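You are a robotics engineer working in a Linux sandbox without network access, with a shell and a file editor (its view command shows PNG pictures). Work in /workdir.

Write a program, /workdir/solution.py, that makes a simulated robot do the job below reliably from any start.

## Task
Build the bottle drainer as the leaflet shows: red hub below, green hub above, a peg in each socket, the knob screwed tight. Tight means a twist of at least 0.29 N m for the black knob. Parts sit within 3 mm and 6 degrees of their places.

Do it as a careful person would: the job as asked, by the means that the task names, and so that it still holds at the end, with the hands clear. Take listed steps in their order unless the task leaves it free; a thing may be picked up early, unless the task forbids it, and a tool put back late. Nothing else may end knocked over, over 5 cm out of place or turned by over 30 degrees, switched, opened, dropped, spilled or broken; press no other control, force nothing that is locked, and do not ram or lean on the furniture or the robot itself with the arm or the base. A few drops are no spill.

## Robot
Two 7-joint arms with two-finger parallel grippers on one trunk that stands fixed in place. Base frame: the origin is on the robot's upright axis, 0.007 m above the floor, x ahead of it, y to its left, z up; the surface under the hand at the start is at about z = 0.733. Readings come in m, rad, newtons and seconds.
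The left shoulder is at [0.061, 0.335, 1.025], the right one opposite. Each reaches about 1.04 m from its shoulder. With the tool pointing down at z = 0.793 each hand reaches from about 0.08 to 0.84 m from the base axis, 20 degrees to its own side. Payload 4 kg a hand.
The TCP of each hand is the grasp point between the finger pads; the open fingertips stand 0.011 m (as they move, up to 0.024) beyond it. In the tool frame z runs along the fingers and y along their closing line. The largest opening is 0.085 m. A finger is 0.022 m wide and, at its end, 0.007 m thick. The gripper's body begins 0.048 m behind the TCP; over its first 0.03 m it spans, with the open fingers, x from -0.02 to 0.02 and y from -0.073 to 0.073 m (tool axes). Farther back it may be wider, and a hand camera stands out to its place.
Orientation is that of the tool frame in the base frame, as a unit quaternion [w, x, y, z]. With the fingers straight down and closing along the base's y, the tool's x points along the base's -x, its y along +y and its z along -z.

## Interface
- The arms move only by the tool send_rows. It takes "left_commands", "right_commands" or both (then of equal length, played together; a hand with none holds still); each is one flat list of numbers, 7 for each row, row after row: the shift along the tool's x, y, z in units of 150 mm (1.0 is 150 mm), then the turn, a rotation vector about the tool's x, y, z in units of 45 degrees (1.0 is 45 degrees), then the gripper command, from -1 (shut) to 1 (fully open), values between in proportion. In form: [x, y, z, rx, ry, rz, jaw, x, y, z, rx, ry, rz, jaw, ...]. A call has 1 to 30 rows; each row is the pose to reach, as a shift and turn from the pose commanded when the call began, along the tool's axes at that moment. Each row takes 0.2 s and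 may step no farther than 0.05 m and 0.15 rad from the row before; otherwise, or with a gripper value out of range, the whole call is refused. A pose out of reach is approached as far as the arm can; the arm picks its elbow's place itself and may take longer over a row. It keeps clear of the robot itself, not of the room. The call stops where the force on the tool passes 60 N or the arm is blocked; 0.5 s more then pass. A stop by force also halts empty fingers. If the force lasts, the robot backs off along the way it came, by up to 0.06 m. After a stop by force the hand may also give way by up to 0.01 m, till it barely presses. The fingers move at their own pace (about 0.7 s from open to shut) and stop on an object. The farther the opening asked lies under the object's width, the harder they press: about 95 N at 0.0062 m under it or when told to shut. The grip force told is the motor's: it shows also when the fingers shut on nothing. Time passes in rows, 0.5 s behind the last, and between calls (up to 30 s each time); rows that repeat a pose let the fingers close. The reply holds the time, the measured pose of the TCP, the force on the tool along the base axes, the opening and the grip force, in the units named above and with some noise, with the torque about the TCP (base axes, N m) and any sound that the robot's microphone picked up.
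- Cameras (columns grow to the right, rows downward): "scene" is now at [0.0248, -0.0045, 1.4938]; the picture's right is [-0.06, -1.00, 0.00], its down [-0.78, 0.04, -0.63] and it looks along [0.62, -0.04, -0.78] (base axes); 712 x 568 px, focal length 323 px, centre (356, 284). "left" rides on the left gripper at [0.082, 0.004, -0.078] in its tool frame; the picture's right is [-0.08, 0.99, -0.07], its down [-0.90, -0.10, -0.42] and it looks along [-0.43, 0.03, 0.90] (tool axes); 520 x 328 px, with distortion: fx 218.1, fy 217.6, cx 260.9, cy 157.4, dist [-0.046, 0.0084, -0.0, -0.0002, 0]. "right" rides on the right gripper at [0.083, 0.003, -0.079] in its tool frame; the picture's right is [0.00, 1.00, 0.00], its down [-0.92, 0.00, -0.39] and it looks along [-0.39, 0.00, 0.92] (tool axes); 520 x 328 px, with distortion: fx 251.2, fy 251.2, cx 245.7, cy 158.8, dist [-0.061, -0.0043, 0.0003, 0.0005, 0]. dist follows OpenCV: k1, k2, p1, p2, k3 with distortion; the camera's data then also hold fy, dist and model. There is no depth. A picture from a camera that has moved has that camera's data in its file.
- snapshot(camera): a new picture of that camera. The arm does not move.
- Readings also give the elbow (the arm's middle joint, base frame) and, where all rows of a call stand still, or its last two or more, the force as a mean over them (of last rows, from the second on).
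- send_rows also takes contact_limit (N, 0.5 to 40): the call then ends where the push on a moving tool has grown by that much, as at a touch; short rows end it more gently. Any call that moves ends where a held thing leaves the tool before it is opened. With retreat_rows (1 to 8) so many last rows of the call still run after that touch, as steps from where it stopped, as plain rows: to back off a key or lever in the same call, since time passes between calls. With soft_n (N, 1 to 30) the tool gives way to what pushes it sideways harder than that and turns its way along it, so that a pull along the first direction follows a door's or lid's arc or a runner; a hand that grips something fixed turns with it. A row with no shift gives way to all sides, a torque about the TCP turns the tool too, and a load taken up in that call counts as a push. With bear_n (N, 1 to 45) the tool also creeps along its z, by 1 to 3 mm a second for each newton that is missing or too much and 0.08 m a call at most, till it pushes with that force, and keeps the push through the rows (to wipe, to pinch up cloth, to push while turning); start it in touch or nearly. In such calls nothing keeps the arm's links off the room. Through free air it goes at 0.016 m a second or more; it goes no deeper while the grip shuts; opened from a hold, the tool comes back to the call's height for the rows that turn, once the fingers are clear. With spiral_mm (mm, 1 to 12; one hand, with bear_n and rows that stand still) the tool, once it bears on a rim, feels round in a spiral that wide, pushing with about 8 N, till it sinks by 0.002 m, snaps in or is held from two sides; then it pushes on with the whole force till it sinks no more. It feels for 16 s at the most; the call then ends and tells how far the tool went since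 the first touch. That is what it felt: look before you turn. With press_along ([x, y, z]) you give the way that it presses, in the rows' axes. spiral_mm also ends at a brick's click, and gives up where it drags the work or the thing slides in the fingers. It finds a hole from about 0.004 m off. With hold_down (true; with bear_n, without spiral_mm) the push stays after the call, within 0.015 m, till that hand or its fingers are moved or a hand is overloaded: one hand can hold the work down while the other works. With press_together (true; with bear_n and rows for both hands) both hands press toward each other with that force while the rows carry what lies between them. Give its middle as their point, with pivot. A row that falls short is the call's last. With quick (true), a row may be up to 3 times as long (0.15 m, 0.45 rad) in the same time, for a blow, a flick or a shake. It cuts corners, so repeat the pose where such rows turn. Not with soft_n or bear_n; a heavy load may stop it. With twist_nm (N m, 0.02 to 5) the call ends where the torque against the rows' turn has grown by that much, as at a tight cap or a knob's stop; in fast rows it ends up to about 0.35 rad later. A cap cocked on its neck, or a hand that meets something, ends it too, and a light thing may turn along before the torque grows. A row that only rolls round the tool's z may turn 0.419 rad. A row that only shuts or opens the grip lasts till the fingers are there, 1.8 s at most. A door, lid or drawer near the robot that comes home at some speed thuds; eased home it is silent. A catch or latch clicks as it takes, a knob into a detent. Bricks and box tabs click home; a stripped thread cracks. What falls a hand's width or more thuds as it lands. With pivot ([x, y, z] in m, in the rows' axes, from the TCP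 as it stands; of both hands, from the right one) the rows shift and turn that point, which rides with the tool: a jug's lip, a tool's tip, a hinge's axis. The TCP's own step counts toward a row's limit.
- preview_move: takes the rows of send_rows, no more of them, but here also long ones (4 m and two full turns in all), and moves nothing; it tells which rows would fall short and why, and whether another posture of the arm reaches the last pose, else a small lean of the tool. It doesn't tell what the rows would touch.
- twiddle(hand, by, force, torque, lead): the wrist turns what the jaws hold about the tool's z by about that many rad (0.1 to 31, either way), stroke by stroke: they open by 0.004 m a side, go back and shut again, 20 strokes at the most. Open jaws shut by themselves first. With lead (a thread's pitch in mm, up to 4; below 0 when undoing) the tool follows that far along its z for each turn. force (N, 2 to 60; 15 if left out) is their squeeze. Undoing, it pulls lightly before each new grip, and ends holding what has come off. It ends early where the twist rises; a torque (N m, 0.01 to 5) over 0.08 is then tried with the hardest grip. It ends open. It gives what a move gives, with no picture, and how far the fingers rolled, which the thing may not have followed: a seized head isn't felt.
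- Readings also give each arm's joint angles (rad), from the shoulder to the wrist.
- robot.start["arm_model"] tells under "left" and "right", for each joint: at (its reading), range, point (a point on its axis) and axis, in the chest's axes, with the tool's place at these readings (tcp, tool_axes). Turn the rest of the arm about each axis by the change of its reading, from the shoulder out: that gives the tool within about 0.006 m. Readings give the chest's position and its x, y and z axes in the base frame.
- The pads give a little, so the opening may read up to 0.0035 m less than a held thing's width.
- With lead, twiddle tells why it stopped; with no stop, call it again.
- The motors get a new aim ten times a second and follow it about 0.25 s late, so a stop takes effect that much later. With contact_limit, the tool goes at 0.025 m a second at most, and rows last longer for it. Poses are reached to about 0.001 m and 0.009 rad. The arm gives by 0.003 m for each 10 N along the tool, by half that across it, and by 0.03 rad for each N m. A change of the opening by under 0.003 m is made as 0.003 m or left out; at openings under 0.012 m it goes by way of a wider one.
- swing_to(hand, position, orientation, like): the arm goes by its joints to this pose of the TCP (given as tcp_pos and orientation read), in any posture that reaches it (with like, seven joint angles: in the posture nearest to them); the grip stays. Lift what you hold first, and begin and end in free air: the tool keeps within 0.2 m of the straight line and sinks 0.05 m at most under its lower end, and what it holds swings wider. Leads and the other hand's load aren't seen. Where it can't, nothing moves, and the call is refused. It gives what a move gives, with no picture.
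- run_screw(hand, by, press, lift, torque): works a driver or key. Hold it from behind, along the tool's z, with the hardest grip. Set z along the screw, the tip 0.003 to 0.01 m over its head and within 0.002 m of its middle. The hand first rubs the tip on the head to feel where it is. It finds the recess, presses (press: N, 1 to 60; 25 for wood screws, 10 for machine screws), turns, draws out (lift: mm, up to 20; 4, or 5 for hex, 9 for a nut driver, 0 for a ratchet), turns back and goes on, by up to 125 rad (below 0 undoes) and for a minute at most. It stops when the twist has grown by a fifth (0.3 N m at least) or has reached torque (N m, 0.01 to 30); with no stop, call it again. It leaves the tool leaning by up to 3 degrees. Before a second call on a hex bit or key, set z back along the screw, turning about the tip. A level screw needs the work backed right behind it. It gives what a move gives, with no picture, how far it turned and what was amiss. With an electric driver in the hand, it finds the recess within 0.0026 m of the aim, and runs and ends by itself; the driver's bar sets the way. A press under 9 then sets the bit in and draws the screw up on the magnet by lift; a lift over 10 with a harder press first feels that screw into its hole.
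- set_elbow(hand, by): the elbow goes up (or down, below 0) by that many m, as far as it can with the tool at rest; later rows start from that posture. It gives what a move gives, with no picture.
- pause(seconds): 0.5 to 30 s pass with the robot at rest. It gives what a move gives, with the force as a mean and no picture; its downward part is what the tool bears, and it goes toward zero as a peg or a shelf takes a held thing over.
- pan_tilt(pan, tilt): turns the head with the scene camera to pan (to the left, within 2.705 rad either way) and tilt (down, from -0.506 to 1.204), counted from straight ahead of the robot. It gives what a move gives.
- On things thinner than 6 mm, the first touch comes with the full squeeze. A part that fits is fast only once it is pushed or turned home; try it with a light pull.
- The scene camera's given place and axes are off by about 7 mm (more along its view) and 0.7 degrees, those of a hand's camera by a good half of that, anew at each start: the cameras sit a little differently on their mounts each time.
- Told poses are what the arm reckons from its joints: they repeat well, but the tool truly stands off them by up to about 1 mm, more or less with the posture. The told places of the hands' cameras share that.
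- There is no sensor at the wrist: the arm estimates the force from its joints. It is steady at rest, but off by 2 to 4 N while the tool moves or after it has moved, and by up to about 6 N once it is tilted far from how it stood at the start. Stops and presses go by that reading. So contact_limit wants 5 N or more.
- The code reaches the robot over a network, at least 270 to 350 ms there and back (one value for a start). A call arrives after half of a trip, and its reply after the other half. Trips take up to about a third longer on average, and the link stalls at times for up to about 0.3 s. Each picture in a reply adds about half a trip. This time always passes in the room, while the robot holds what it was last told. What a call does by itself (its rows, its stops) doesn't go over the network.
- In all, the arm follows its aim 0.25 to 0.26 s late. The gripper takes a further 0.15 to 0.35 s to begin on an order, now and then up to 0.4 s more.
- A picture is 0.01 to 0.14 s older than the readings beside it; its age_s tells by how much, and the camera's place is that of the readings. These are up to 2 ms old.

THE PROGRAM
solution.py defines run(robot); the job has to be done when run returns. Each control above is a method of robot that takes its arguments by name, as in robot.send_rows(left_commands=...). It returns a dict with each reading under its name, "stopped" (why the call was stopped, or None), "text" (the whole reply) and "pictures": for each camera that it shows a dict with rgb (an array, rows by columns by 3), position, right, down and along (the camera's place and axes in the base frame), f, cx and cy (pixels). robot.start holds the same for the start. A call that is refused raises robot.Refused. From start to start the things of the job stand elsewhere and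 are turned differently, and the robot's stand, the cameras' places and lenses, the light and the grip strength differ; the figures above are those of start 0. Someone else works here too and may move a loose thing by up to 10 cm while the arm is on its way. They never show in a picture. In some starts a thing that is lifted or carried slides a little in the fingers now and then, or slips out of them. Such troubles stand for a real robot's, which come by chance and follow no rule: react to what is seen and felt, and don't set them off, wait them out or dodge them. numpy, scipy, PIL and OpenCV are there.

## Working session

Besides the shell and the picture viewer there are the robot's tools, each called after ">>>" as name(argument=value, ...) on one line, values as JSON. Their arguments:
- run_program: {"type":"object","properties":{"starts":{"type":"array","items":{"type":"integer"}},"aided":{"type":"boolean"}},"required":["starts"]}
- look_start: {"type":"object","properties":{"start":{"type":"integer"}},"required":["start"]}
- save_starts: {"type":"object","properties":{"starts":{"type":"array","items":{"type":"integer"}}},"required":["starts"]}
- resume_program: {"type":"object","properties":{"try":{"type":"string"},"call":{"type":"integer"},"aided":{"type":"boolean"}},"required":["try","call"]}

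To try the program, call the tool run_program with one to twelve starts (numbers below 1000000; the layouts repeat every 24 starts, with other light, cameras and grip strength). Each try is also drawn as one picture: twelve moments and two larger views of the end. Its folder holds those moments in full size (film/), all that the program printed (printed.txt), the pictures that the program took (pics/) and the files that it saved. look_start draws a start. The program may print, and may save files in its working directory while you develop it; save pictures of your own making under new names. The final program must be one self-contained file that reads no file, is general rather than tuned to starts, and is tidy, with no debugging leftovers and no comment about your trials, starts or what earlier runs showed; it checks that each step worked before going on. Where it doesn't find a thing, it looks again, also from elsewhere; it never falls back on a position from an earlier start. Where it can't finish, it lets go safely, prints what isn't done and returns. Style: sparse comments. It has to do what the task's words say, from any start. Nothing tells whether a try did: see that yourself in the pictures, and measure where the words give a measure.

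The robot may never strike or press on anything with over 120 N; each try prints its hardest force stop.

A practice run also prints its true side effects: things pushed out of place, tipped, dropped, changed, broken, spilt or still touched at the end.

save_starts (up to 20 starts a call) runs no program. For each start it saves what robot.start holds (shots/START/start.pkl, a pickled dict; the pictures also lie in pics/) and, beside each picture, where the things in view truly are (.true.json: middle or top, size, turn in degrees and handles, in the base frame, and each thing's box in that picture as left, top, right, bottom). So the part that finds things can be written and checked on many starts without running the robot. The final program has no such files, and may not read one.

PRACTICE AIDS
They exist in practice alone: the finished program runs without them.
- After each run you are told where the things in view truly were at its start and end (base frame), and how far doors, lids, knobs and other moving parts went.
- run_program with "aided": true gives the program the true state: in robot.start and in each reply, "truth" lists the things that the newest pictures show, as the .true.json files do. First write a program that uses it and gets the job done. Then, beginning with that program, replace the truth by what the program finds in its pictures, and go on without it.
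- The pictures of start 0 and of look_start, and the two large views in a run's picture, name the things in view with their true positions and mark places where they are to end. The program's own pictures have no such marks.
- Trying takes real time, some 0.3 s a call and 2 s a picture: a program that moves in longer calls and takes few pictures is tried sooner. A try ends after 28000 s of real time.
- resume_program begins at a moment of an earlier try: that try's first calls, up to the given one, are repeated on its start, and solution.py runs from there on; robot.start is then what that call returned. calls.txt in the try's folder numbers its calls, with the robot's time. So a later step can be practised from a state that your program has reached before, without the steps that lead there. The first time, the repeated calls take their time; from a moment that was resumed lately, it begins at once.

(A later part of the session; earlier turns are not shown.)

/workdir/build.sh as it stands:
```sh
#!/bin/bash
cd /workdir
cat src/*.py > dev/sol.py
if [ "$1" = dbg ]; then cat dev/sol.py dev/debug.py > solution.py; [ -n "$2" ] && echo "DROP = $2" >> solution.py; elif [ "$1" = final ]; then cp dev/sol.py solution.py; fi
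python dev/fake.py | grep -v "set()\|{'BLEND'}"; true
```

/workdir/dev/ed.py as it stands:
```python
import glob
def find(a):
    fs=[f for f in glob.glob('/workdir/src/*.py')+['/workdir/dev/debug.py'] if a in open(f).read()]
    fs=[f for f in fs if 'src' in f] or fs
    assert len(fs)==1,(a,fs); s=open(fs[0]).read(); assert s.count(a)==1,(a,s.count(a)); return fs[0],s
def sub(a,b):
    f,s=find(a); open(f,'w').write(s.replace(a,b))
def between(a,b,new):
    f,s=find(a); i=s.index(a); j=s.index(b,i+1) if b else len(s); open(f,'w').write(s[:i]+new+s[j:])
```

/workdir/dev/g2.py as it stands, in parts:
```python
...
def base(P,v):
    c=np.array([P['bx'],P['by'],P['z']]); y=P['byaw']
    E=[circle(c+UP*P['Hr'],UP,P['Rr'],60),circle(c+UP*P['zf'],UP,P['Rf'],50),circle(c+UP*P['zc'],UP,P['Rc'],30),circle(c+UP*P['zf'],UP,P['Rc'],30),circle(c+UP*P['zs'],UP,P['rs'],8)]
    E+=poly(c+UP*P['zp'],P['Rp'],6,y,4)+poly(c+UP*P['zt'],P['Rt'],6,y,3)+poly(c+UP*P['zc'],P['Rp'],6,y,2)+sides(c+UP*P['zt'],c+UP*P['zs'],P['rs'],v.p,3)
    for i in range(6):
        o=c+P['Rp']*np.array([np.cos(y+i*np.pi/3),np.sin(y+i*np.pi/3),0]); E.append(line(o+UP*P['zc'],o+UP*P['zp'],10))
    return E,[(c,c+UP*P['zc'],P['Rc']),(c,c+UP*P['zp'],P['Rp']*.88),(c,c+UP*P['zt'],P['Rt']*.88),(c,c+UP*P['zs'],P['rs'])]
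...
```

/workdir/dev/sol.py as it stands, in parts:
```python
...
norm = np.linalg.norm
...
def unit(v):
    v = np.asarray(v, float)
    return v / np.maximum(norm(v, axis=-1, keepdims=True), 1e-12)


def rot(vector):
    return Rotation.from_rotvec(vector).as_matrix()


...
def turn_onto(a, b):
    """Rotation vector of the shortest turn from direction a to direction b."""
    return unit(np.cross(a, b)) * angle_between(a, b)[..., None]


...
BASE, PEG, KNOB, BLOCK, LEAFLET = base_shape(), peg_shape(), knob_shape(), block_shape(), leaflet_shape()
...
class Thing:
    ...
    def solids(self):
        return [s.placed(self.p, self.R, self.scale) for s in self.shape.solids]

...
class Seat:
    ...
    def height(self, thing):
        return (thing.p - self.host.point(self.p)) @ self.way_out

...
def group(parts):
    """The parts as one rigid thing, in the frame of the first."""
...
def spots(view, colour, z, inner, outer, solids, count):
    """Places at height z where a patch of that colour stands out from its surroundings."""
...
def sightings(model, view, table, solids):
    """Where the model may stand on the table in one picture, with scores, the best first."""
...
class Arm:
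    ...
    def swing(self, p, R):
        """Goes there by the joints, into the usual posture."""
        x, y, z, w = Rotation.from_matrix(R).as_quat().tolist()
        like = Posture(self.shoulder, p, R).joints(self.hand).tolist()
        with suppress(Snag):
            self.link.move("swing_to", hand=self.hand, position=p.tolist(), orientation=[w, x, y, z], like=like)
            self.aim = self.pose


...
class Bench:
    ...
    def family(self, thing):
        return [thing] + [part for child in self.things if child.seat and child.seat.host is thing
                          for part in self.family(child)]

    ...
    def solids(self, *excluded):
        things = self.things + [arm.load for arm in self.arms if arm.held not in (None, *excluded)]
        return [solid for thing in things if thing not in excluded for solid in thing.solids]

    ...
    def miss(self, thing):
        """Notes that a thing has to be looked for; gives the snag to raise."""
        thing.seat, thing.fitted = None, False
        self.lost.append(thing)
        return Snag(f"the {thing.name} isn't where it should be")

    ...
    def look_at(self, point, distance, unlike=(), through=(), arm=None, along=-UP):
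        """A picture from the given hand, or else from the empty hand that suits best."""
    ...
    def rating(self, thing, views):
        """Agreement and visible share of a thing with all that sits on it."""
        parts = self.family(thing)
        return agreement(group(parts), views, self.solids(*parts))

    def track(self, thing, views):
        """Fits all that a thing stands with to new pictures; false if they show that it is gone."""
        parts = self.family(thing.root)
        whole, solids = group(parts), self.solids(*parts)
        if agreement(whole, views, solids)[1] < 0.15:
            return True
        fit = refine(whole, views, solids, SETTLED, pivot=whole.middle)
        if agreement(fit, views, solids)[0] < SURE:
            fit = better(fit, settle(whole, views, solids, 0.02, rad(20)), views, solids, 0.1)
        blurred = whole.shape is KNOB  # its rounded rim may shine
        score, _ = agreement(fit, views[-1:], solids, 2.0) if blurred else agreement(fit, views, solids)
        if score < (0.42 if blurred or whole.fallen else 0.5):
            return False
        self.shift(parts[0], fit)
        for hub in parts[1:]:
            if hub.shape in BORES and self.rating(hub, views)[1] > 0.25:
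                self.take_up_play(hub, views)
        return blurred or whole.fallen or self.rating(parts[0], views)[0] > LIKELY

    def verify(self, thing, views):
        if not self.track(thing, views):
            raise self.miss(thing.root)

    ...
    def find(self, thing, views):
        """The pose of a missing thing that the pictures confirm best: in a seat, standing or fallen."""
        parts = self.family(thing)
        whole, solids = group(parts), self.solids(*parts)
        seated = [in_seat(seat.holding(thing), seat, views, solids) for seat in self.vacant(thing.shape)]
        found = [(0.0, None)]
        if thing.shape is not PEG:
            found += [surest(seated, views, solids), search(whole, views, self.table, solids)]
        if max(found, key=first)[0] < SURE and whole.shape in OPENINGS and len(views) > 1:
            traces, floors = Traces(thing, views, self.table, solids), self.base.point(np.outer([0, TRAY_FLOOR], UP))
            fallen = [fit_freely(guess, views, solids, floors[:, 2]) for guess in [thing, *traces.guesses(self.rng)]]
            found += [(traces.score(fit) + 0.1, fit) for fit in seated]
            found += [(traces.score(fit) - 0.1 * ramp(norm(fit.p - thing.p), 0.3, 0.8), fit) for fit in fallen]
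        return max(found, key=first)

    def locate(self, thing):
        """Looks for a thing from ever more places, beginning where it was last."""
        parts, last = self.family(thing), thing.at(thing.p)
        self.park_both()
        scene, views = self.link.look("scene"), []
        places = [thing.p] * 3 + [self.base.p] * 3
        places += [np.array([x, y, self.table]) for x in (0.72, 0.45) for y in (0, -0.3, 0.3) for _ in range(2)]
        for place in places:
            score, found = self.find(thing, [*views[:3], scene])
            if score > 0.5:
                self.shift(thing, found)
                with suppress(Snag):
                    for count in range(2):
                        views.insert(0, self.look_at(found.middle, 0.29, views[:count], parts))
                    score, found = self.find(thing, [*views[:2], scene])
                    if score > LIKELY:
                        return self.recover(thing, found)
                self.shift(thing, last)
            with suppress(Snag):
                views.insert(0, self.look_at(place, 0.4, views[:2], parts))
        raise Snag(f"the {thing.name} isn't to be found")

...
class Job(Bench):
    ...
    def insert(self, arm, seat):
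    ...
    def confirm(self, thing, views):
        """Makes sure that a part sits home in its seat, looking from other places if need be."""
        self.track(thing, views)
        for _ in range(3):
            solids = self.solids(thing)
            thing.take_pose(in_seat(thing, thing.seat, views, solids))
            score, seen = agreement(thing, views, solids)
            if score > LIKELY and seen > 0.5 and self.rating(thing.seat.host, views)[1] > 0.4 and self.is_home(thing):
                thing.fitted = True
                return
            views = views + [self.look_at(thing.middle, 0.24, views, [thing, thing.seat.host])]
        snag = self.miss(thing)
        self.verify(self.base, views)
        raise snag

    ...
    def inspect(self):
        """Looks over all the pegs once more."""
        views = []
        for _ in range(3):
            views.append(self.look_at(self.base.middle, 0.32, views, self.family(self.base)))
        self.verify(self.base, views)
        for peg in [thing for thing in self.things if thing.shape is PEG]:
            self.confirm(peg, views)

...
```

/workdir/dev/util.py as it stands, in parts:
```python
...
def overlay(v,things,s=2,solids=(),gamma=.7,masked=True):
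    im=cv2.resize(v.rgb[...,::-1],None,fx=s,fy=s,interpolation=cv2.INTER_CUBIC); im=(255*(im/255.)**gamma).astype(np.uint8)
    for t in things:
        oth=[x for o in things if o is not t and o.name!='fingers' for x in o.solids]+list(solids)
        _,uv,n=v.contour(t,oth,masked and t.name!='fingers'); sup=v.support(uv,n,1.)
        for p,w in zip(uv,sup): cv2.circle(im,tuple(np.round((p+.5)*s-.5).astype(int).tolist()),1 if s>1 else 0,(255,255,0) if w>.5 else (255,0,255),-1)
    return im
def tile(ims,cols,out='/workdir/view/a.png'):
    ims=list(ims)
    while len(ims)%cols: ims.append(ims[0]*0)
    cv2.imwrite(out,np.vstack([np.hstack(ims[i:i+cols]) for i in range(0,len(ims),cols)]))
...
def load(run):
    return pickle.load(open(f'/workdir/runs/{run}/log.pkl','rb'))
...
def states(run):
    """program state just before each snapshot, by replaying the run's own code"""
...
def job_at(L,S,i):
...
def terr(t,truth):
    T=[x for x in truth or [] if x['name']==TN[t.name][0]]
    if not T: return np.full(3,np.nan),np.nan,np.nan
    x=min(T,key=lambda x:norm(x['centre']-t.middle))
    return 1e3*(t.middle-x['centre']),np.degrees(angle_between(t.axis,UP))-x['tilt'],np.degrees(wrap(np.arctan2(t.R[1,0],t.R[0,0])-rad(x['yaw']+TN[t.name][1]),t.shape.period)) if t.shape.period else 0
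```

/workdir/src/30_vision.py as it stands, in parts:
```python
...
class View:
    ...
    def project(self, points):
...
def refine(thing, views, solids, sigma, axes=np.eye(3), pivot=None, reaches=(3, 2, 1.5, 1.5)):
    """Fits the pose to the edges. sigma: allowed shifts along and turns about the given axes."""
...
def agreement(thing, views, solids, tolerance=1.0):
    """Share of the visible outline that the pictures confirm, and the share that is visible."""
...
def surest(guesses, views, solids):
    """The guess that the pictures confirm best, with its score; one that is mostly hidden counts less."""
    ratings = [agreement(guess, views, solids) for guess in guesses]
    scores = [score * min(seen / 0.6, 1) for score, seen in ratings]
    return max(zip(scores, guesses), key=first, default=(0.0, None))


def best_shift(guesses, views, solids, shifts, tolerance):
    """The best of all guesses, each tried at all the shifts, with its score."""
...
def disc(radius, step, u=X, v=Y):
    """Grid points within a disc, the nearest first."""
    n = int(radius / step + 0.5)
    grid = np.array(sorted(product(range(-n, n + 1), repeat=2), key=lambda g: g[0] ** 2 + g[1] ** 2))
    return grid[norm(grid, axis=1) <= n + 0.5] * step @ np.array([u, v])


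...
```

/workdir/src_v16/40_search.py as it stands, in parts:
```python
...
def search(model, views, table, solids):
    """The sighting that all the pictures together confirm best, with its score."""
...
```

```bash
cd /workdir/dev && cat > k5.py <<'E'
from util import *
import util,os
run='029_start170'
f=f'/workdir/runs/{run}/states.pkl'
if not os.path.exists(f):
    l0=util.load; util.load=lambda r:l0(r)[:577]
L,S=states(run)
for i in (329,343,378,387,396,432,450,459,556,575):
    job,v=job_at(L,S,i)
    print(i,[(t.name,round(terr(t,v.truth)[2],1),round(float(job.rating(t,[v])[0]),2),round(job.rating(t,[v])[1],2)) for t in job.things if t.name in('base','red hub','green hub')])
V=[job_at(L,S,i)[1] for i in (567,570,575)]
for t in job.things:
    if t.name=='peg': print(t.seat.host.name,np.round(terr(t,v.truth)[0],1),agreement(t,V,job.solids(t)))
tile([overlay(v,job.family(job.base),2)[60:600,220:820] for v in V],3)
E
timeout 570 python k5.py
```

```text
replay ended End(577, 'send_rows')
329 [('base', np.float64(-0.3), 0.63, 0.93), ('red hub', np.float64(0.7), 0.65, 0.58), ('green hub', np.float64(1.5), 0.58, 0.9)]
343 [('base', np.float64(-0.8), 0.57, 0.81), ('red hub', np.float64(0.4), 0.67, 0.48), ('green hub', np.float64(0.2), 0.47, 0.82)]
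378 [('base', np.float64(-0.8), 0.36, 0.81), ('red hub', np.float64(-0.5), 0.49, 0.47), ('green hub', np.float64(-5.0), 0.22, 0.79)]
387 [('base', np.float64(-0.8), 0.38, 0.75), ('red hub', np.float64(-0.5), 0.47, 0.46), ('green hub', np.float64(-5.0), 0.24, 0.7)]
396 [('base', np.float64(0.1), 0.75, 0.73), ('red hub', np.float64(0.4), 0.72, 0.47), ('green hub', np.float64(-0.1), 0.75, 0.67)]
432 [('base', np.float64(0.0), 0.71, 0.79), ('red hub', np.float64(0.4), 0.71, 0.46), ('green hub', np.float64(-0.2), 0.7, 0.77)]
450 [('base', np.float64(-0.0), 0.24, 0.81), ('red hub', np.float64(3.4), 0.17, 0.47), ('green hub', np.float64(6.7), 0.2, 0.79)]
459 [('base', np.float64(-6.8), 0.72, 0.8), ('red hub', np.float64(0.2), 0.68, 0.47), ('green hub', np.float64(-0.0), 0.73, 0.78)]
556 [('base', np.float64(-6.9), 0.74, 0.76), ('red hub', np.float64(0.0), 0.67, 0.54), ('green hub', np.float64(-0.1), 0.77, 0.66)]
575 [('base', np.float64(-6.9), 0.28, 1.0), ('red hub', np.float64(0.1), 0.28, 0.68), ('green hub', np.float64(-0.0), 0.27, 0.93)]
red hub [ 0.2  0.5 -0.1] (np.float32(0.3199393), 1.7826086956521738)
red hub [-0.3  0.4  0.2] (np.float32(0.46031737), 1.542857142857143)
red hub [ 0.6  0.6 -0.3] (np.float32(0.4166673), 1.3235294117647058)
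red hub [-0.1 -0.2 -0.1] (np.float32(0.64589155), 1.1692307692307693)
red hub [ 0.9 -0.2 -0. ] (np.float32(0.5238539), 1.6666666666666667)
red hub [ 0.6  0.  -0.1] (np.float32(0.6942221), 1.6764705882352942)
green hub [-0.9  0.3  0.3] (np.float32(0.3193564), 1.8970588235294117)
green hub [-0.5 -0.4  0. ] (np.float32(0.44915885), 1.8656716417910448)
green hub [ 0.3 -0.3  1. ] (np.float32(0.46538344), 1.826086956521739)
green hub [0.1 0.3 0.6] (np.float32(0.60897315), 1.855072463768116)
green hub [-0.7  0.1  0.6] (np.float32(0.47286558), 1.6)
green hub [ 0.2 -0.   0.6] (np.float32(0.6841723), 2.0588235294117645)
```

View /workdir/view/a.png

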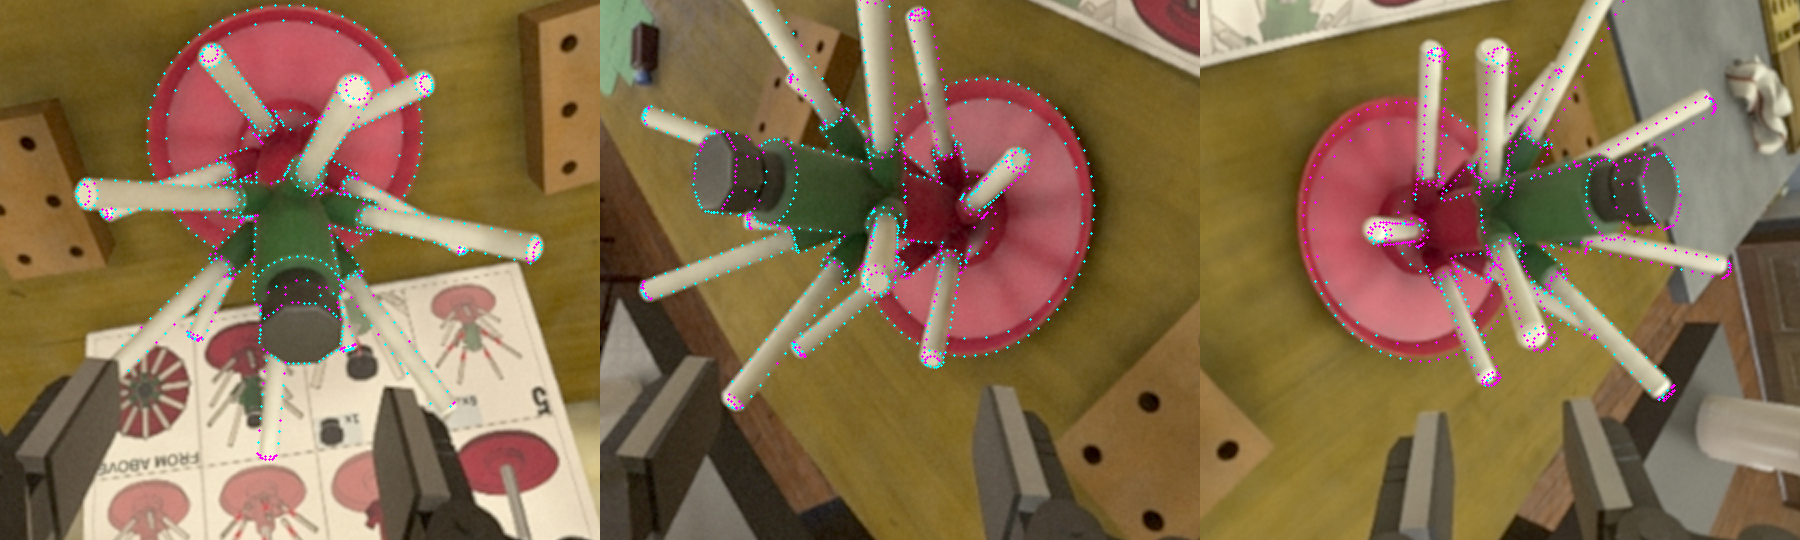

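```bash
cd /workdir; grep -E "^  #(56[5-9]|57[0-9]) " runs/029_start170/debug.txt | cut -c1-260; grep -E "SURVEY" runs/029_start170/debug.txt; cd dev; cat > k6.py <<'E'
from util import *
run='029_start170'
L,S=states(run)
job,v=job_at(L,S,575); C=job.link.cameras
print({n:np.round(c.fix*1e3,1) for n,c in C.items()})
whole=group(job.family(job.base)); so=job.solids(*job.family(job.base))
last=None;k=0
for i,(n,kw,r) in enumerate(L):
    if isinstance(r,dict) and 'left_tcp_pos' in r and n!='snapshot': last=r
    if n=='snapshot' and i>=567 and kw['camera']!='scene':
        c=kw['camera']; v=View(C[c],r['pictures'][c],last)
        a,s=agreement(whole,[v],so)
        if s<.6: continue
        fit=refine(whole,[v],so,[.01,.01,0,0,0,0],v.R,reaches=(4,3,2,1.5))
        print(i,c,'ag %.2f -> %.2f'%(a,agreement(fit,[v],so)[0]),'shift cam mm',np.round(1e3*(fit.p-whole.p)@v.R,1)[:2],'age',r['pictures'][c].get('age_s'),'q',np.round(last[c+'_joint angles'],1), 'dist %.2f'%norm(v.eye-whole.middle), np.round(v.project(whole.middle)))
        k+=1
        if k>24: break
E
python k6.py
```

```text
  #565 preview_move {'right_commands': 2} ['every row is in reach']
  #566 send_rows {'right_commands': 2} t 1092.3 p [0.5255, -0.0332, 1.0464] F [2.8, 0.8, -1.0] T [-0.06, 0.42, 0.1] w 0.0651 0.1 q [0.4, 0.5, -0.5, 1.3, 0.4, 1.2, 1.9] 
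  #567 snapshot {'camera': 'right'} 
  #568 preview_move {'right_commands': 20} ['every row is in reach']
  #569 send_rows {'right_commands': 20} t 1098.0 p [0.5863, -0.1853, 0.9918] F [2.1, 3.9, 0.7] T [-0.46, 0.38, 0.27] w 0.0651 0.0 q [-0.3, 0.7, -0.2, 1.4, -0.7, 1.2, 0.7] 
  #570 snapshot {'camera': 'right'} 
  #571 preview_move {'right_commands': 17} ['every row is in reach']
  #572 send_rows {'right_commands': 17} t 1103.8 p [0.2852, -0.7662, 1.0866] F [3.6, 1.9, -1.7] T [-0.35, 0.72, -0.14] w 0.0651 0.1 q [-0.9, 0.4, 0.4, 1.2, -0.2, 1.6, 0.2] 
  #573 preview_move {'left_commands': 18} ['every row is in reach']
  #574 send_rows {'left_commands': 18} t 1109.3 p [0.5859, 0.1429, 0.9889] F [1.6, 0.9, -1.0] T [-0.56, 0.27, -0.09] w 0.0299 0.1 q [0.1, 0.6, 0.2, 1.4, -1.0, 1.3, 0.8] 
  #575 snapshot {'camera': 'left'} 
  #576 preview_move {'left_commands': 18} ['every row is in reach']
  #577 send_rows {'left_commands': 18} t 1117.9 p [0.2845, 0.7674, 1.0838] F [0.3, 0.9, 2.2] T [-0.28, -0.03, 0.06] w 0.0299 0.2 q [-0.6, 0.5, 0.9, 1.2, -0.4, 1.6, 0.2] 
  #578 snapshot {'camera': 'scene'} 
  #579 preview_move {'left_commands': 21} ['every row is in reach']
SURVEY base err [ 1.5  1.3 -0.9] tilt 0.0/0 dyaw 0.4
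SURVEY red hub err [ 0.6  0.2 -1.3] tilt 0.0/0 dyaw 0.1
SURVEY green hub err [-0.5  1.2 -1.4] tilt 0.0/0 dyaw -0.2
SURVEY knob err [ 2.3 -0.5 -2.2] tilt 0.0/0 dyaw 2.5
{'scene': array([-1.2, -5.6, -5.5,  1.7, -5.7, -8.7]), 'left': array([-0.1, -1.7,  0.5, -1.3,  0.8,  3.7]), 'right': array([ 0.4,  0.7, -4.6,  6.8, -2.4,  4. ])}
567 right ag 0.69 -> 0.69 shift cam mm [ 0.1 -0.3] age 0.052 q [ 0.4  0.5 -0.5  1.3  0.4  1.2  1.9] dist 0.32 [255. 131.]
570 right ag 0.59 -> 0.68 shift cam mm [-1.2 -0.2] age 0.033 q [-0.3  0.7 -0.2  1.4 -0.7  1.2  0.7] dist 0.33 [254. 132.]
575 left ag 0.28 -> 0.66 shift cam mm [-3.6 -3.1] age 0.033 q [ 0.1  0.6  0.2  1.4 -1.   1.3  0.8] dist 0.32 [258. 140.]
581 left ag 0.58 -> 0.71 shift cam mm [-0.8 -1.4] age 0.025 q [ 0.8  0.5  0.1  1.2  0.1  1.2 -0.4] dist 0.30 [253. 140.]
584 left ag 0.40 -> 0.70 shift cam mm [ 3.  -0.1] age 0.048 q [ 0.6  0.6  0.4  1.1 -0.5  1.4 -1.9] dist 0.32 [258. 176.]
588 left ag 0.63 -> 0.67 shift cam mm [-0.6  0.6] age 0.018 q [ 0.6  0.5 -0.3  1.2  0.4  1.2  1.4] dist 0.31 [249. 172.]
591 left ag 0.42 -> 0.69 shift cam mm [-2.1 -1.7] age 0.019 q [ 0.3  0.7 -0.1  0.9 -0.2  1.4  0.3] dist 0.30 [275. 143.]
594 left ag 0.40 -> 0.68 shift cam mm [ 3.  -0.2] age 0.036 q [ 0.5  0.6  0.4  1.1 -0.5  1.4 -1.9] dist 0.32 [258. 176.]
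598 left ag 0.66 -> 0.67 shift cam mm [-0.3  0.4] age 0.048 q [ 0.6  0.6 -0.4  1.2  0.4  1.2  1.4] dist 0.31 [249. 172.]
601 left ag 0.47 -> 0.67 shift cam mm [-1.  -2.2] age 0.042 q [ 0.6  0.8  0.1  0.8  0.   1.4 -0.5] dist 0.33 [290. 236.]
604 left ag 0.53 -> 0.71 shift cam mm [ 2.4 -1.7] age 0.032 q [-0.2  1.1 -0.   0.8 -0.7  1.5 -0.8] dist 0.42 [225. 234.]
607 left ag 0.37 -> 0.67 shift cam mm [ 3.  -1.3] age 0.043 q [ 0.5  0.7  0.2  1.  -0.4  1.4 -1.7] dist 0.29 [256. 140.]
610 left ag 0.60 -> 0.65 shift cam mm [-0.6  0.5] age 0.03 q [ 0.5  0.6 -0.5  1.1  0.5  1.3  1.5] dist 0.29 [257. 138.]
626 left ag 0.42 -> 0.70 shift cam mm [-2.  -3.8] age 0.024 q [-0.4  0.8  0.1  1.1 -0.7  1.4  0.7] dist 0.60 [422. 176.]
629 left ag 0.36 -> 0.65 shift cam mm [ 2.9 -1.3] age 0.045 q [ 0.7  0.7  0.5  1.  -0.6  1.4 -1.6] dist 0.29 [254. 142.]
632 left ag 0.57 -> 0.66 shift cam mm [-0.8  0.9] age 0.042 q [ 0.6  0.6 -0.2  1.1  0.3  1.2  1.6] dist 0.29 [259. 139.]
638 left ag 0.63 -> 0.66 shift cam mm [-0.2  0.6] age 0.022 q [ 0.6  0.6 -0.3  1.1  0.4  1.3  2.3] dist 0.29 [257. 139.]
642 left ag 0.33 -> 0.65 shift cam mm [ 2.5 -2.4] age 0.019 q [ 0.6  0.7  0.5  1.  -0.5  1.4 -1.2] dist 0.29 [256. 142.]
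648 left ag 0.64 -> 0.67 shift cam mm [-0.   0.3] age 0.042 q [ 0.4  0.7 -0.6  1.1  0.6  1.3  2.1] dist 0.29 [256. 139.]
652 left ag 0.38 -> 0.64 shift cam mm [ 2.1 -1.7] age 0.042 q [ 0.5  0.7  0.1  1.  -0.3  1.4 -1.4] dist 0.29 [255. 142.]
657 right ag 0.59 -> 0.64 shift cam mm [-0.9  1.4] age 0.036 q [-0.7  0.3  0.1  1.9 -0.6  1.3  0.4] dist 0.59 [103. 141.]
660 right ag 0.69 -> 0.73 shift cam mm [-0.3 -0.7] age 0.023 q [ 0.4  0.8 -0.2  0.8  0.2  1.6  0.1] dist 0.29 [254. 132.]
663 right ag 0.67 -> 0.68 shift cam mm [0.1 0.1] age 0.048 q [ 0.2  0.6 -0.7  1.3  0.6  1.2  2.1] dist 0.29 [255. 130.]
667 right ag 0.59 -> 0.63 shift cam mm [-0.4  1.1] age 0.05 q [-0.6  0.5  0.1  1.5 -0.5  1.5 -0.3] dist 0.58 [118. 198.]
670 right ag 0.66 -> 0.72 shift cam mm [-0.6 -0.6] age 0.043 q [ 0.4  0.8 -0.3  0.8  0.2  1.6  0.1] dist 0.30 [253. 133.]
```

```bash
cd /workdir; cat dev/s5.py | head -30; n=$(grep -n "GRASP knob" runs/029_start207/debug.txt | head -1 | cut -d: -f1); tail -n +$((n+8)) runs/029_start207/debug.txt | head -42 | sed -e "s/send_rows //; s/_commands//; s/ q \[.*//; s/'//g; s/, /,/g" | cut -c1-170
```

```text
import pickle,glob,os,re,sys,numpy as np
from scipy.spatial.transform import Rotation as Ro
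out=[]
for d in sorted(glob.glob('/workdir/runs/'+sys.argv[1])):
    L=pickle.load(open(d+'/log.pkl','rb')); n=0
    for l in open(d+'/debug.txt'):
        m=re.match(r'  #(\d+)',l)
        if m: n=int(m[1])
        m=re.match(r'(BALKED|INSERTED) knob base.* h (\S+)',l)
        if m:
            h='left' if 'left_commands' in L[n][1] else 'right'
            k=max(i for i in range(n) if L[i][0]=='snapshot'); T={x['name']:x for x in L[k][2]['truth']}
            pose=lambda i:(np.array(L[i][2][h+'_tcp_pos']),Ro.from_quat(np.roll(L[i][2][h+'_orientation'],-1)).as_matrix())
            (p0,R0),(p1,R1)=pose(k-1),pose(n)
            e=p1+R1@R0.T@(np.array(T['black knob']['centre'])-[0,0,.017]-p0)-T['drainer base']['centre']
            y=R1[:2,1]; out.append((round(1e3*np.linalg.norm(e[:2]),1),np.round(1e3*np.array([np.cross(y,e[:2]),e[:2]@y]),1).tolist(),'h',float(m[2]),'true z %.1f'%(1e3*(e[2]+.017-T['black knob']['size'][2]/2-T['drainer base']['size'][2]/2)),'tilt',T['black knob']['tilt'],d[-3:]))
print('\n'.join(' '.join(map(str,o)) for o in sorted(out)))
  #363 {right: 4} t 623.5 p [0.6181,-0.3574,0.8129] F [-0.5,0.7,-3.1] T [0.02,-0.08,0.07] w 0.042 35.6
  #364 snapshot {camera: right} 
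HOLD  phi 20 ag 0.57 vis 1.00 d [0. 0. 0.] r [0. 0. 0.] | knob err [-1.2 -1.7 -1.5] tilt 0.1/0 dyaw 0.4
  #365 preview_move {right: 18} [every row is in reach]
  #366 {right: 17} t 628.5 p [0.6213,0.045,1.0068] F [-1.2,1.5,-1.8] T [-0.15,-0.34,0.0] w 0.042 35.1
  #367 snapshot {camera: right} 
TRACK base True ag 0.66 vis 0.86 d [ 0.1 -1.   0.1] r [ 0.  -0.  -0.4] | base err [-0.5  0.1 -0.8] tilt 0.0/0 dyaw 2.0
  #368 {right: 1} t 631.0 p [0.6219,0.052,1.0048] F [-1.0,-0.8,-1.6] T [0.27,-0.27,0.12] w 0.042 35.2
  #369 {right: 4,contact_limit: 8} t 633.2 p [0.6206,0.0517,0.9855] F [-0.7,-0.2,-1.0] T [0.13,-0.12,-0.05] w 0.042 35.9
  #370 {right: 1} t 634.2 p [0.6207,0.0524,0.993] F [-1.6,-0.4,-2.6] T [0.14,-0.34,-0.02] w 0.042 35.3
  #371 {right: 1} t 635.2 p [0.6198,0.0434,0.992] F [-2.2,-0.5,-2.2] T [0.23,-0.4,0.01] w 0.042 35.5
  #372 {right: 1} t 636.2 p [0.6197,0.0433,0.9894] F [-1.9,-0.6,-2.1] T [0.29,-0.33,0.19] w 0.042 35.3
  #373 {right: 2,contact_limit: 8} t 637.8 p [0.6199,0.0446,0.9854] F [-0.7,1.3,0.8] T [-0.03,-0.01,0.14] w 0.042 35.1
  #374 {right: 1,contact_limit: 8} t 639.2 p [0.6198,0.0442,0.9854] F [-0.8,-0.3,0.8] T [0.08,-0.01,0.1] w 0.042 35.1
BALKED knob base [0. 0.] h 3.2
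  #375 {right: 1} t 640.2 p [0.6195,0.0446,0.9919] F [-0.5,1.4,-1.7] T [0.05,-0.16,-0.01] w 0.042 35.6
  #376 {right: 1} t 641.2 p [0.6216,0.0428,0.9928] F [-0.9,-0.5,-2.9] T [0.21,-0.15,0.03] w 0.042 35.6
  #377 {right: 1} t 642.2 p [0.6219,0.0442,0.9896] F [-1.2,0.1,-0.9] T [0.06,-0.25,0.07] w 0.042 35.3
  #378 {right: 2,contact_limit: 8} t 643.8 p [0.6216,0.044,0.9853] F [-0.9,-0.5,-2.0] T [0.17,-0.25,0.25] w 0.042 35.7
  #379 {right: 1,contact_limit: 8} t 645.2 p [0.6218,0.0438,0.9845] F [-1.5,-0.5,-0.2] T [0.28,-0.23,0.16] w 0.042 35.4
BALKED knob base [0.0017 0.    ] h 2.3
  #380 {right: 1} t 646.2 p [0.6219,0.0437,0.9912] F [-1.7,1.1,-2.2] T [-0.07,-0.26,-0.05] w 0.042 36.0
  #381 {right: 1} t 647.2 p [0.6196,0.042,0.9931] F [-1.0,1.0,-1.4] T [0.01,-0.12,0.01] w 0.042 35.5
  #382 {right: 1} t 648.2 p [0.6198,0.0419,0.9893] F [-0.7,-0.4,-2.9] T [0.21,-0.15,0.01] w 0.042 35.2
  #383 {right: 2,contact_limit: 8} t 649.7 p [0.6195,0.0425,0.9854] F [-1.1,-0.7,-0.6] T [0.03,-0.26,0.26] w 0.042 35.5
  #384 {right: 1,contact_limit: 8} t 651.2 p [0.6194,0.0427,0.9855] F [-1.5,-0.1,-0.4] T [0.09,-0.29,0.1] w 0.042 35.1
BALKED knob base [ 0.     -0.0017] h 3.3
  #385 {right: 1} t 652.2 p [0.6193,0.0426,0.9916] F [0.3,1.3,-2.9] T [0.08,-0.06,0.02] w 0.042 35.8
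  #386 {right: 1} t 653.2 p [0.6198,0.046,0.9928] F [-0.2,-0.3,-2.4] T [0.16,-0.19,0.01] w 0.042 35.3
  #387 {right: 1} t 654.2 p [0.6212,0.0454,0.9904] F [-1.3,0.1,-1.3] T [0.06,-0.3,0.19] w 0.042 35.4
  #388 {right: 2,contact_limit: 8} t 655.9 p [0.6196,0.0462,0.9855] F [-0.8,-0.9,-0.8] T [0.22,-0.12,0.15] w 0.0416 35.2
  #389 {right: 1,contact_limit: 8} t 657.3 p [0.62,0.0458,0.9854] F [-1.4,0.1,-0.4] T [0.16,-0.12,0.09] w 0.0416 34.6
BALKED knob base [0.     0.0017] h 3.2
  #390 {right: 1} t 658.3 p [0.62,0.0454,0.9927] F [-1.6,0.4,-2.7] T [0.21,-0.18,0.03] w 0.0416 35.5
  #391 {right: 1} t 659.3 p [0.6178,0.0443,0.9925] F [-0.9,0.7,-2.3] T [0.08,-0.3,0.08] w 0.0416 35.7
  #392 {right: 1} t 660.3 p [0.6191,0.0442,0.9884] F [-0.9,0.5,-1.1] T [-0.01,-0.22,0.12] w 0.0416 35.6
  #393 {right: 2,contact_limit: 8} t 661.9 p [0.6183,0.0448,0.9851] F [-0.6,-0.1,0.9] T [0.22,0.07,0.17] w 0.0416 35.5
  #394 {right: 1,contact_limit: 8} t 663.3 p [0.6184,0.0449,0.985] F [-0.4,0.5,0.2] T [0.08,-0.05,0.12] w 0.0416 35.4
BALKED knob base [-0.0017  0.    ] h 2.8
  #395 {right: 1} t 664.4 p [0.6185,0.0443,0.9924] F [-0.9,0.0,-3.2] T [0.2,-0.39,0.11] w 0.0416 35.2
  #396 {right: 1} t 665.4 p [0.6215,0.0414,0.992] F [-2.3,0.9,-1.9] T [0.02,-0.41,0.0] w 0.0416 35.1
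  #397 {right: 1} t 666.4 p [0.6212,0.0425,0.9894] F [-1.3,1.1,0.0] T [0.11,-0.23,0.12] w 0.0416 35.7
```

```bash
cd /workdir; python dev/s5.py '029_start207' 2>/dev/null| head -24; python dev/s5.py '029_start170' 2>/dev/null; python dev/s5.py '02[4578]_*' 2>/dev/null | awk '{printf "%s:%s ", $1, $5}'; echo; cd dev; python - <<'E'
from util import *
L=load('029_start207')
for i in range(355,500):
    if L[i][0]=='snapshot':
        T={x['name']:x for x in L[i][2]['truth']}
        print(i,[(T[n]['centre'],T[n]['tilt'],T[n]['yaw']) for n in ('black knob','drainer base') if n in T], L[i-1][2].get('right_tcp_pos'))
print(T['drainer base']['size'],T['black knob']['size'])
E
```

```text
0.7 [-0.2, 0.6] h 1.1 true z -2.2 tilt 0 207
0.8 [0.5, 0.7] h 3.5 true z 1.4 tilt 0 207
1.3 [-0.1, -1.3] h 3.1 true z 1.0 tilt 0 207
1.7 [1.6, 0.6] h 2.3 true z 0.2 tilt 0 207
1.8 [1.8, 0.2] h 2.5 true z 0.4 tilt 0 207
2.2 [0.7, 2.1] h 3.0 true z 0.9 tilt 0 207
2.7 [1.7, 2.1] h 3.4 true z 1.3 tilt 0 207
3.6 [2.1, -3.0] h 3.0 true z 0.9 tilt 0 207
3.7 [3.6, 0.7] h 3.2 true z 1.1 tilt 0 207
3.9 [3.8, -1.0] h 3.3 true z 1.2 tilt 0 207
4.3 [3.6, 2.2] h 3.2 true z 1.1 tilt 0 207
4.4 [1.9, 4.0] h 3.1 true z 1.0 tilt 0 207
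4.5 [3.6, -2.7] h 3.2 true z 1.1 tilt 0 207
5.2 [5.1, 1.0] h 2.8 true z 0.7 tilt 0 207
5.4 [3.7, 4.0] h 3.0 true z 0.9 tilt 0 207
5.4 [5.3, -1.1] h 3.0 true z 0.9 tilt 0 207
5.6 [5.0, 2.7] h 2.9 true z 0.8 tilt 0 207
5.7 [5.3, -2.3] h 2.6 true z 0.5 tilt 0 207
6.5 [5.0, 4.2] h 2.7 true z 0.6 tilt 0 207
7.3 [7.1, 1.9] h 2.5 true z 0.4 tilt 0 207
7.4 [7.3, -1.4] h 2.6 true z 0.5 tilt 0 207
7.7 [7.7, 0.9] h 2.5 true z 0.4 tilt 0 207
0.3 [0.3, 0.1] h 1.1 true z -1.4 tilt 0 170
1.0 [0.8, 0.6] h 1.7 true z -0.8 tilt 0 170
1.1 [1.0, 0.5] h 1.7 true z -0.8 tilt 0 170
2.7 [2.6, -0.7] h 3.4 true z 0.9 tilt 0 170
3.2 [1.7, 2.8] h 3.3 true z 0.8 tilt 0 170
3.7 [3.6, 1.1] h 3.2 true z 0.7 tilt 0 170
0.2:-0.3 0.2:0.2 0.4:1.4 0.4:-0.5 0.4:1.3 0.4:-1.3 0.4:-0.4 0.4:-0.8 0.5:-0.0 0.5:0.1 0.5:2.5 0.6:0.2 0.6:0.5 0.6:-0.6 0.6:-0.1 0.6:-1.3 0.6:0.2 0.7:-1.3 0.7:0.3 0.7:-0.3 0.7:0.0 0.7:0.9 0.7:-1.4 0.8:1.0 0.8:1.1 0.9:0.1 1.0:-0.5 1.1:-1.3 1.2:-0.9 1.2:-1.6 1.2:3.3 1.3:0.2 1.3:3.3 1.4:-1.4 1.5:-0.0 1.5:0.7 1.5:-0.9 1.5:-0.6 1.6:3.4 1.6:3.2 2.0:3.5 2.2:3.3 2.3:3.2 3.4:3.2 
358 [([0.61, -0.365, 0.757], 0, 66.0), ([0.625, 0.043, 0.845], 0, -111.0)] [0.6286, -0.3468, 0.834]
361 [([0.61, -0.365, 0.757], 0, 66.0), ([0.625, 0.043, 0.845], 0, -111.0)] [0.6113, -0.3638, 0.7738]
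364 [([0.616, -0.359, 0.795], 0, 67.0), ([0.625, 0.043, 0.845], 0, -111.0)] [0.6181, -0.3574, 0.8129]
367 [([0.623, 0.045, 0.99], 0, -170.0), ([0.625, 0.043, 0.845], 0, -111.0)] [0.6213, 0.045, 1.0068]
481 [([0.424, -0.116, 0.757], 0, 165.0), ([0.625, 0.043, 0.845], 0, -111.0)] [0.4038, -0.1009, 0.8354]
487 [([0.424, -0.116, 0.757], 0, 165.0), ([0.625, 0.043, 0.845], 0, -111.0)] [0.282, -0.7652, 1.0866]
490 [([0.424, -0.116, 0.757], 0, 165.0), ([0.625, 0.043, 0.845], 0, -111.0)] [0.2819, -0.7653, 1.0867]
493 [([0.423, -0.112, 0.795], 0, 165.0), ([0.625, 0.043, 0.845], 0, -111.0)] [0.2819, -0.7652, 1.0866]
496 [([0.624, 0.041, 0.99], 0, -169.0), ([0.625, 0.043, 0.845], 0, -111.0)] [0.282, -0.7652, 1.0866]
[0.216, 0.211, 0.211] [0.042, 0.042, 0.034]
```

```bash
cd /workdir && python - <<'E'
import sys; sys.path.insert(0,'dev')
from ed import *
sub('''    def track(self, thing, views):''','''    def register(self, view, anchor):
        """Turns a picture's told pose, which is off differently in each posture, till it fits a known thing."""
        parts = self.family(anchor)
        whole, solids = group(parts), self.solids(*parts)
        fit = best_shift([whole], [view], solids, disc(0.006, 0.001, *view.R.T[:2]), 1.5)[1]
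        fit = refine(fit, [view], solids, [0.001, 0.001, 0, 0, 0, 0], view.R, reaches=(2, 1.5))
        score, seen = agreement(fit, [view], solids)
        if score > 0.5 and seen > 0.3:
            view.R = rot(turn_onto(unit(fit.middle - view.eye), unit(whole.middle - view.eye))) @ view.R
        return view

    def track(self, thing, views):''')
sub('''                with suppress(Snag):
                    for count in range(2):
                        views.insert(0, self.look_at(found.middle, 0.29, views[:count], parts))
''','''                anchor = self.base if thing.shape is PEG or thing.fallen else thing
                with suppress(Snag):
                    for count in range(2):
                        views.insert(0, self.register(self.look_at(found.middle, 0.29, views[:count], parts), anchor))
''')
sub('''                views.insert(0, self.look_at(place, 0.4, views[:2], parts))
''','''                views.insert(0, self.register(self.look_at(place, 0.4, views[:2], parts), self.base))
''')
sub('''            views = views + [self.look_at(thing.middle, 0.24, views, [thing, thing.seat.host])]
''','''            view = self.look_at(thing.middle, 0.24, views, [thing, thing.seat.host])
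            views = [*views, self.register(view, self.base)]
''')
sub('''            views.append(self.look_at(self.base.middle, 0.32, views, self.family(self.base)))
        self.verify(self.base, views)
''','''            view = self.look_at(self.base.middle, 0.32, views, self.family(self.base))
            views.append(self.register(view, self.base))
            self.verify(self.base, views)
''')
sub('''            found += [surest(seated, views, solids), search(whole, views, self.table, solids)]
''','''            found += [surest(seated, views, solids), search(whole, views, self.table, solids)]
''')
E
./build.sh; sed -n 140,265p src/40_search.py
```

```text
        alike = [solid for solid in solids if colour == "red" or solid.centre[2] > table + 0.03]
        self.maps = []
        for view in views:
            kernel = np.ones((2 * int(0.6 * size * view.focal[0] / (view.eye[2] - table)) + 1,) * 2)
            vote = np.minimum(cv2.morphologyEx(tint(view, colour), cv2.MORPH_TOPHAT, kernel) / 0.35 - 1, 1.5)
            vote[np.where(vote > 0, view.covered(alike), view.covered(solids))] = 0
            self.maps.append(cv2.GaussianBlur(vote, (0, 0), 0.7))

    def merit(self, middle, R):
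        """How much more the part's outline holds of those patches than its surroundings do."""
        back = np.swapaxes(R, -1, -2)
        centres, axes, total = middle[..., None, :] + self.centres @ back, self.axes @ back, 0
        for votes, view in zip(self.maps, self.views):
            sides = np.multiply.outer([-0.5, 0.5, -1.7, 1.7], unit(np.cross(axes, centres - view.eye)) * self.radii)
            found = sample(votes, view.project(centres + sides))
            total += found[:2].mean(0) - np.maximum(found[2:], 0).mean(0)
        return np.where(centres[..., 2] > self.table, total, -1).mean(-1)

    def score(self, thing):
        """How sure it is that the part lies like this, by its edges and colour; it has to rest on something."""
        centres, merit = thing.middle + self.centres @ thing.R.T, self.merit(thing.middle, thing.R)
        gaps = np.min([centres[:, 2] - self.table] + [solid.distance(centres) for solid in self.solids], 0)
        if np.min(gaps - self.radii[:, 0]) > 0.008 or merit < (0.8 if thing.shape is PEG else 0):
            return 0.0
        doubt = 0.08 * (thing.shape is PEG)  # many a straight edge looks like one
        return surest([thing], self.views, self.solids)[0] + 0.03 * (min(merit, 2.5) - 1) - doubt

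    def guesses(self, rng, count=500):
        """Poses in any attitude that the pictures speak for together, found by random trial."""
        heights = np.arange(0.006, 0.2, 0.006)
        layers = GRID + (self.table + heights)[:, None, None, None] * UP
        odds = sum(sample(votes, view.project(layers)) for votes, view in zip(self.maps, self.views))
        odds = odds / (1 + 5 * heights[:, None, None]) * rng.uniform(0.9, 1, GRID.shape[:2])
        from_support = np.min([norm((GRID - solid.centre)[..., :2], axis=2) for solid in self.solids], 0)
        odds[heights > 0.05] *= from_support < 0.08
        seeds = [layers[odds[:, i, j].argmax(), i, j] for i, j in peak_cells(odds.max(0), 0.012, count // 3)]
        if not seeds:
            return []
        P, R = np.resize(seeds, (count, 3)), rot(rng.normal(size=(12 * count, 3)) * 3)
        R[::2] = rot(turn_onto(R[::2, :, 2], unit(R[::2, :, 2] * [1, 1, 0]))) @ R[::2]
        R = R.reshape(count, -1, 3, 3)
        R = R[np.arange(count), self.merit(P[:, None], R).argmax(1)]
        merit = self.merit(P, R)
        for stride in np.geomspace(1, 0.08, 40):
            shifts, turns, slides = rng.normal(size=(3, count, 3)) * rng.random((3, count, 1)) * stride
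            tried_P, tried_R = P + 0.008 * shifts + 0.04 * slides[:, :1] * R[:, :, 2], rot(0.8 * turns) @ R
            tried = self.merit(tried_P, tried_R)
            gain = tried > merit
            P[gain], R[gain], merit[gain] = tried_P[gain], tried_R[gain], tried[gain]
        guesses = []
        while len(guesses) < 24 and merit.max() > 0.2:
            i = merit.argmax()
            guesses.append(self.model.placed(P[i], R[i]))
            merit[(norm(P - P[i], axis=1) < 0.02) & (angle_between(R[:, :, 2], R[i, :, 2]) < 0.4)] = 0
        return guesses


def fit_freely(guess, views, solids, floors):
    """Fits a rough pose closely, first searching along and about the part's axis. A peg tends to lie flat."""
    for _ in range(2):
        turns = np.outer(spread((guess.shape.period or 0) / 2, 0.1), guess.axis)
        guess = best_pose(guess, views, solids, np.outer(spread(0.015, 0.001), guess.axis), turns, guess.middle, 2.0)
        guess = refine(guess, views, solids, FREE, pivot=guess.middle, reaches=(4, 2.5, 1.5))
    if guess.shape is not PEG:
        return guess
    flat = guess.aligned(unit(guess.axis * [1, 1, 0]))
    sink = min(guess.middle[2] - PEG_RADIUS * guess.scale - floors, key=abs)
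    if abs(guess.axis[2]) < 0.1 and abs(sink) < 0.007:
        flat = refine(flat.at(flat.p + guess.middle - flat.middle - sink * UP), views, solids, LYING, pivot=flat.middle)
        guess = better(flat, guess, views, solids, 0.08)
    guess = guess.flipped() if guess.axis[2] < 0 else guess
    return guess.at(guess.p, about(UP, np.arctan2(guess.axis[1], guess.axis[0]))).aligned(guess.axis)


def fit_in_grip(load, tool, views, solids, may_shift):
    """Fits a held part that may have turned between the pads, and shifted too."""
    p, R = tool
    pitches, rolls = (spread(0.5, 0.012), [0]) if load.shape is PEG else (spread(0.4, 0.08), spread(0.27, 0.09))
    turns = [pitch * R[:, 1] + roll * load.axis for pitch in pitches for roll in rolls]
    shifts = disc(0.045, 0.002, R[:, 0], R[:, 2]) if may_shift else STILL
    found = best_pose(load, views, solids, shifts, turns, p, 2.5 if may_shift else 1.0)
    return refine(found, views, solids, GRIPPED * (3 if may_shift else [0.7, 1, 0.7, 1, 3, 1]), R, p)


def clutter(view, table, solids):
    """Cylinders over small things on the table that are not parts of the job."""
    plan = cv2.GaussianBlur(np.log(sample(view.smooth, view.project(GRID + (table + 0.02) * UP)) + 10), (0, 0), 1.5)
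    unlike = np.sort([norm(plan - shifted(plan, offset), axis=2) for offset in polygon(0, 0.065, 12)], 0)[2]
    free = cv2.erode(in_sight(view, table + 0.02, solids).astype(np.uint8), np.ones((9, 9)))
    score = cv2.GaussianBlur(np.float32((unlike > 0.45) * free), (0, 0), 2.5) - 0.5
    feet = [GRID[cell] + table * UP for cell in peak_cells(score, 0.02, 20)]
    return [Cylinder(foot, foot + 0.1 * UP, 0.045) for foot in feet]


def find_leaflet(base, views, solids):
    """The board behind the base: bright within its outline and darker outside it."""
    best = -1.0, None
    shifts = disc(0.27, 0.008) + [0.25, 0, 0]
    for yaw in rad(np.arange(-45, 46, 3)):
        guess = Thing("leaflet", LEAFLET, base.p, about(UP, yaw), 1.0)
        edge = guess.point(LEAFLET.points[::3])
        inward = 0.01 * np.cross(LEAFLET.tangents[::3], LEAFLET.solids[0].R[:, 0]) @ guess.R.T
        step = 0
        for view in views:
            white = tint(view, "white")
            inner, outer = (sample(white, view.project(edge + d + shifts[:, None])) for d in (inward, -inward))
            step = step + np.clip(inner - outer, -0.3, 0.6).mean(1) + 0.3 * inner.mean(1)
        if step.max() > best[0]:
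            best = step.max(), guess.at(base.p + shifts[step.argmax()])
    return refine(best[1], views, solids, STANDING, reaches=(5, 3, 2))


def seat_camera(view):
    """First correction of a hand camera's place, from where it sees its own open fingers."""
    layers = [disc(0.01, 0.0008, *view.R.T[:2]) + depth * view.R[:, 2] for depth in np.arange(-0.016, 0.017, 0.002)]
    covering, view.robot = view.robot, []
    fingers = best_shift([view.fingers], [view], [], np.vstack(layers), 2.0)[1]
    fingers = refine(fingers, [view], [], [0.01] * 3 + [0.01] * 3)
    found = agreement(fingers, [view], [])[0] > 0.55
    view.robot = covering
    if found:
        view.camera.fix[:3] += (view.fingers.p - fingers.p) @ view.R
        view.place()
    return found
```

```bash
cd /workdir/dev && cat > k7.py <<'E'
from util import *
run='029_start170'
L,S=states(run)
def views_from(job,ii):
    C=job.link.cameras
    for i in ii:
        c=L[i][1]['camera']; last=[r for n,_,r in L[:i] if isinstance(r,dict) and 'left_tcp_pos' in r][-1]
        v=View(C[c],L[i][2]['pictures'][c],last); v.truth=L[i][2].get('truth'); yield v
for ii in ([567,570,575,584,591,607],[575,584,567,591,607],[607,575,642,570,567]):
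    job,v=job_at(L,S,567); it=views_from(job,ii); used=[]
    job.look_at=lambda *a,**k:(used.append(next(it)),used[-1])[1]
    t0=time.time(); job.inspect()
    print(len(used),'%.1fs'%(time.time()-t0),[round(float(job.rating(job.base,[u])[0]),2) for u in used],np.round(terr(job.base,v.truth)[0],1),[round(float(agreement(t,used,job.solids(t))[0]),2) for t in job.things if t.name=='peg'], max(t.seat.height(t) for t in job.things if t.name=='peg'))
job,v=job_at(L,S,567); it=views_from(job,[581,584,588,591,594,598,601,604,607]); used=[]
job.look_at=lambda *a,**k:(used.append(next(it)),used[-1])[1]; job.park_both=lambda:None; sc=next(views_from(job,[578])); job.link.look=lambda n:sc
parts=job.family(job.base); whole=group(parts); so=job.solids(*parts)
print('scene ag',agreement(whole,[sc],so),[(round(float(s),2),np.round(1e3*(t.p-whole.p))) for s,t in sightings(whole,sc,job.table,so)[:3]],[(np.round(1e3*(p-whole.p)),round(val,2)) for p,val in spots(sc,'red',job.table+.02,.09,.135,so,3)])
job.miss(job.base)
try: job.locate(job.base)
except StopIteration: print('not found')
print(len(used),terr(job.base,v.truth))
E
timeout 570 python k7.py
```

```text
4 35.0s [0.72, 0.71, 0.71, 0.7] [ 0.5  0.4 -0.2] [0.69, 0.65, 0.78, 0.75, 0.77, 0.78, 0.56, 0.65, 0.7, 0.74, 0.79, 0.75] 0.0013409643353622048
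5 33.9s [0.72, 0.72, 0.7, 0.71, 0.71] [ 0.7  0.3 -0. ] [0.76, 0.6, 0.81, 0.68, 0.78, 0.77, 0.64, 0.72, 0.76, 0.76, 0.79, 0.74] 0.0014282357632994813
4 33.1s [0.71, 0.72, 0.69, 0.6] [0.7 0.2 0. ] [0.7, 0.56, 0.81, 0.72, 0.74, 0.69, 0.59, 0.68, 0.78, 0.78, 0.61, 0.66] 0.0012721365040109802
scene ag (np.float32(0.6481107), 1.0) [(0.44, array([-3.,  2., -0.])), (0.03, array([233., 843.,  -0.])), (0.01, array([436., 187.,  -0.]))] [(array([-30.,  -7.,  20.]), 0.67), (array([-362.,  -91.,   20.]), 0.16), (array([-366.,  221.,   20.]), 0.15)]
not found
9 (array([ 0.6363,  0.368 , -0.5966]), np.float64(0.0), np.float64(-6.655764697601922))
```

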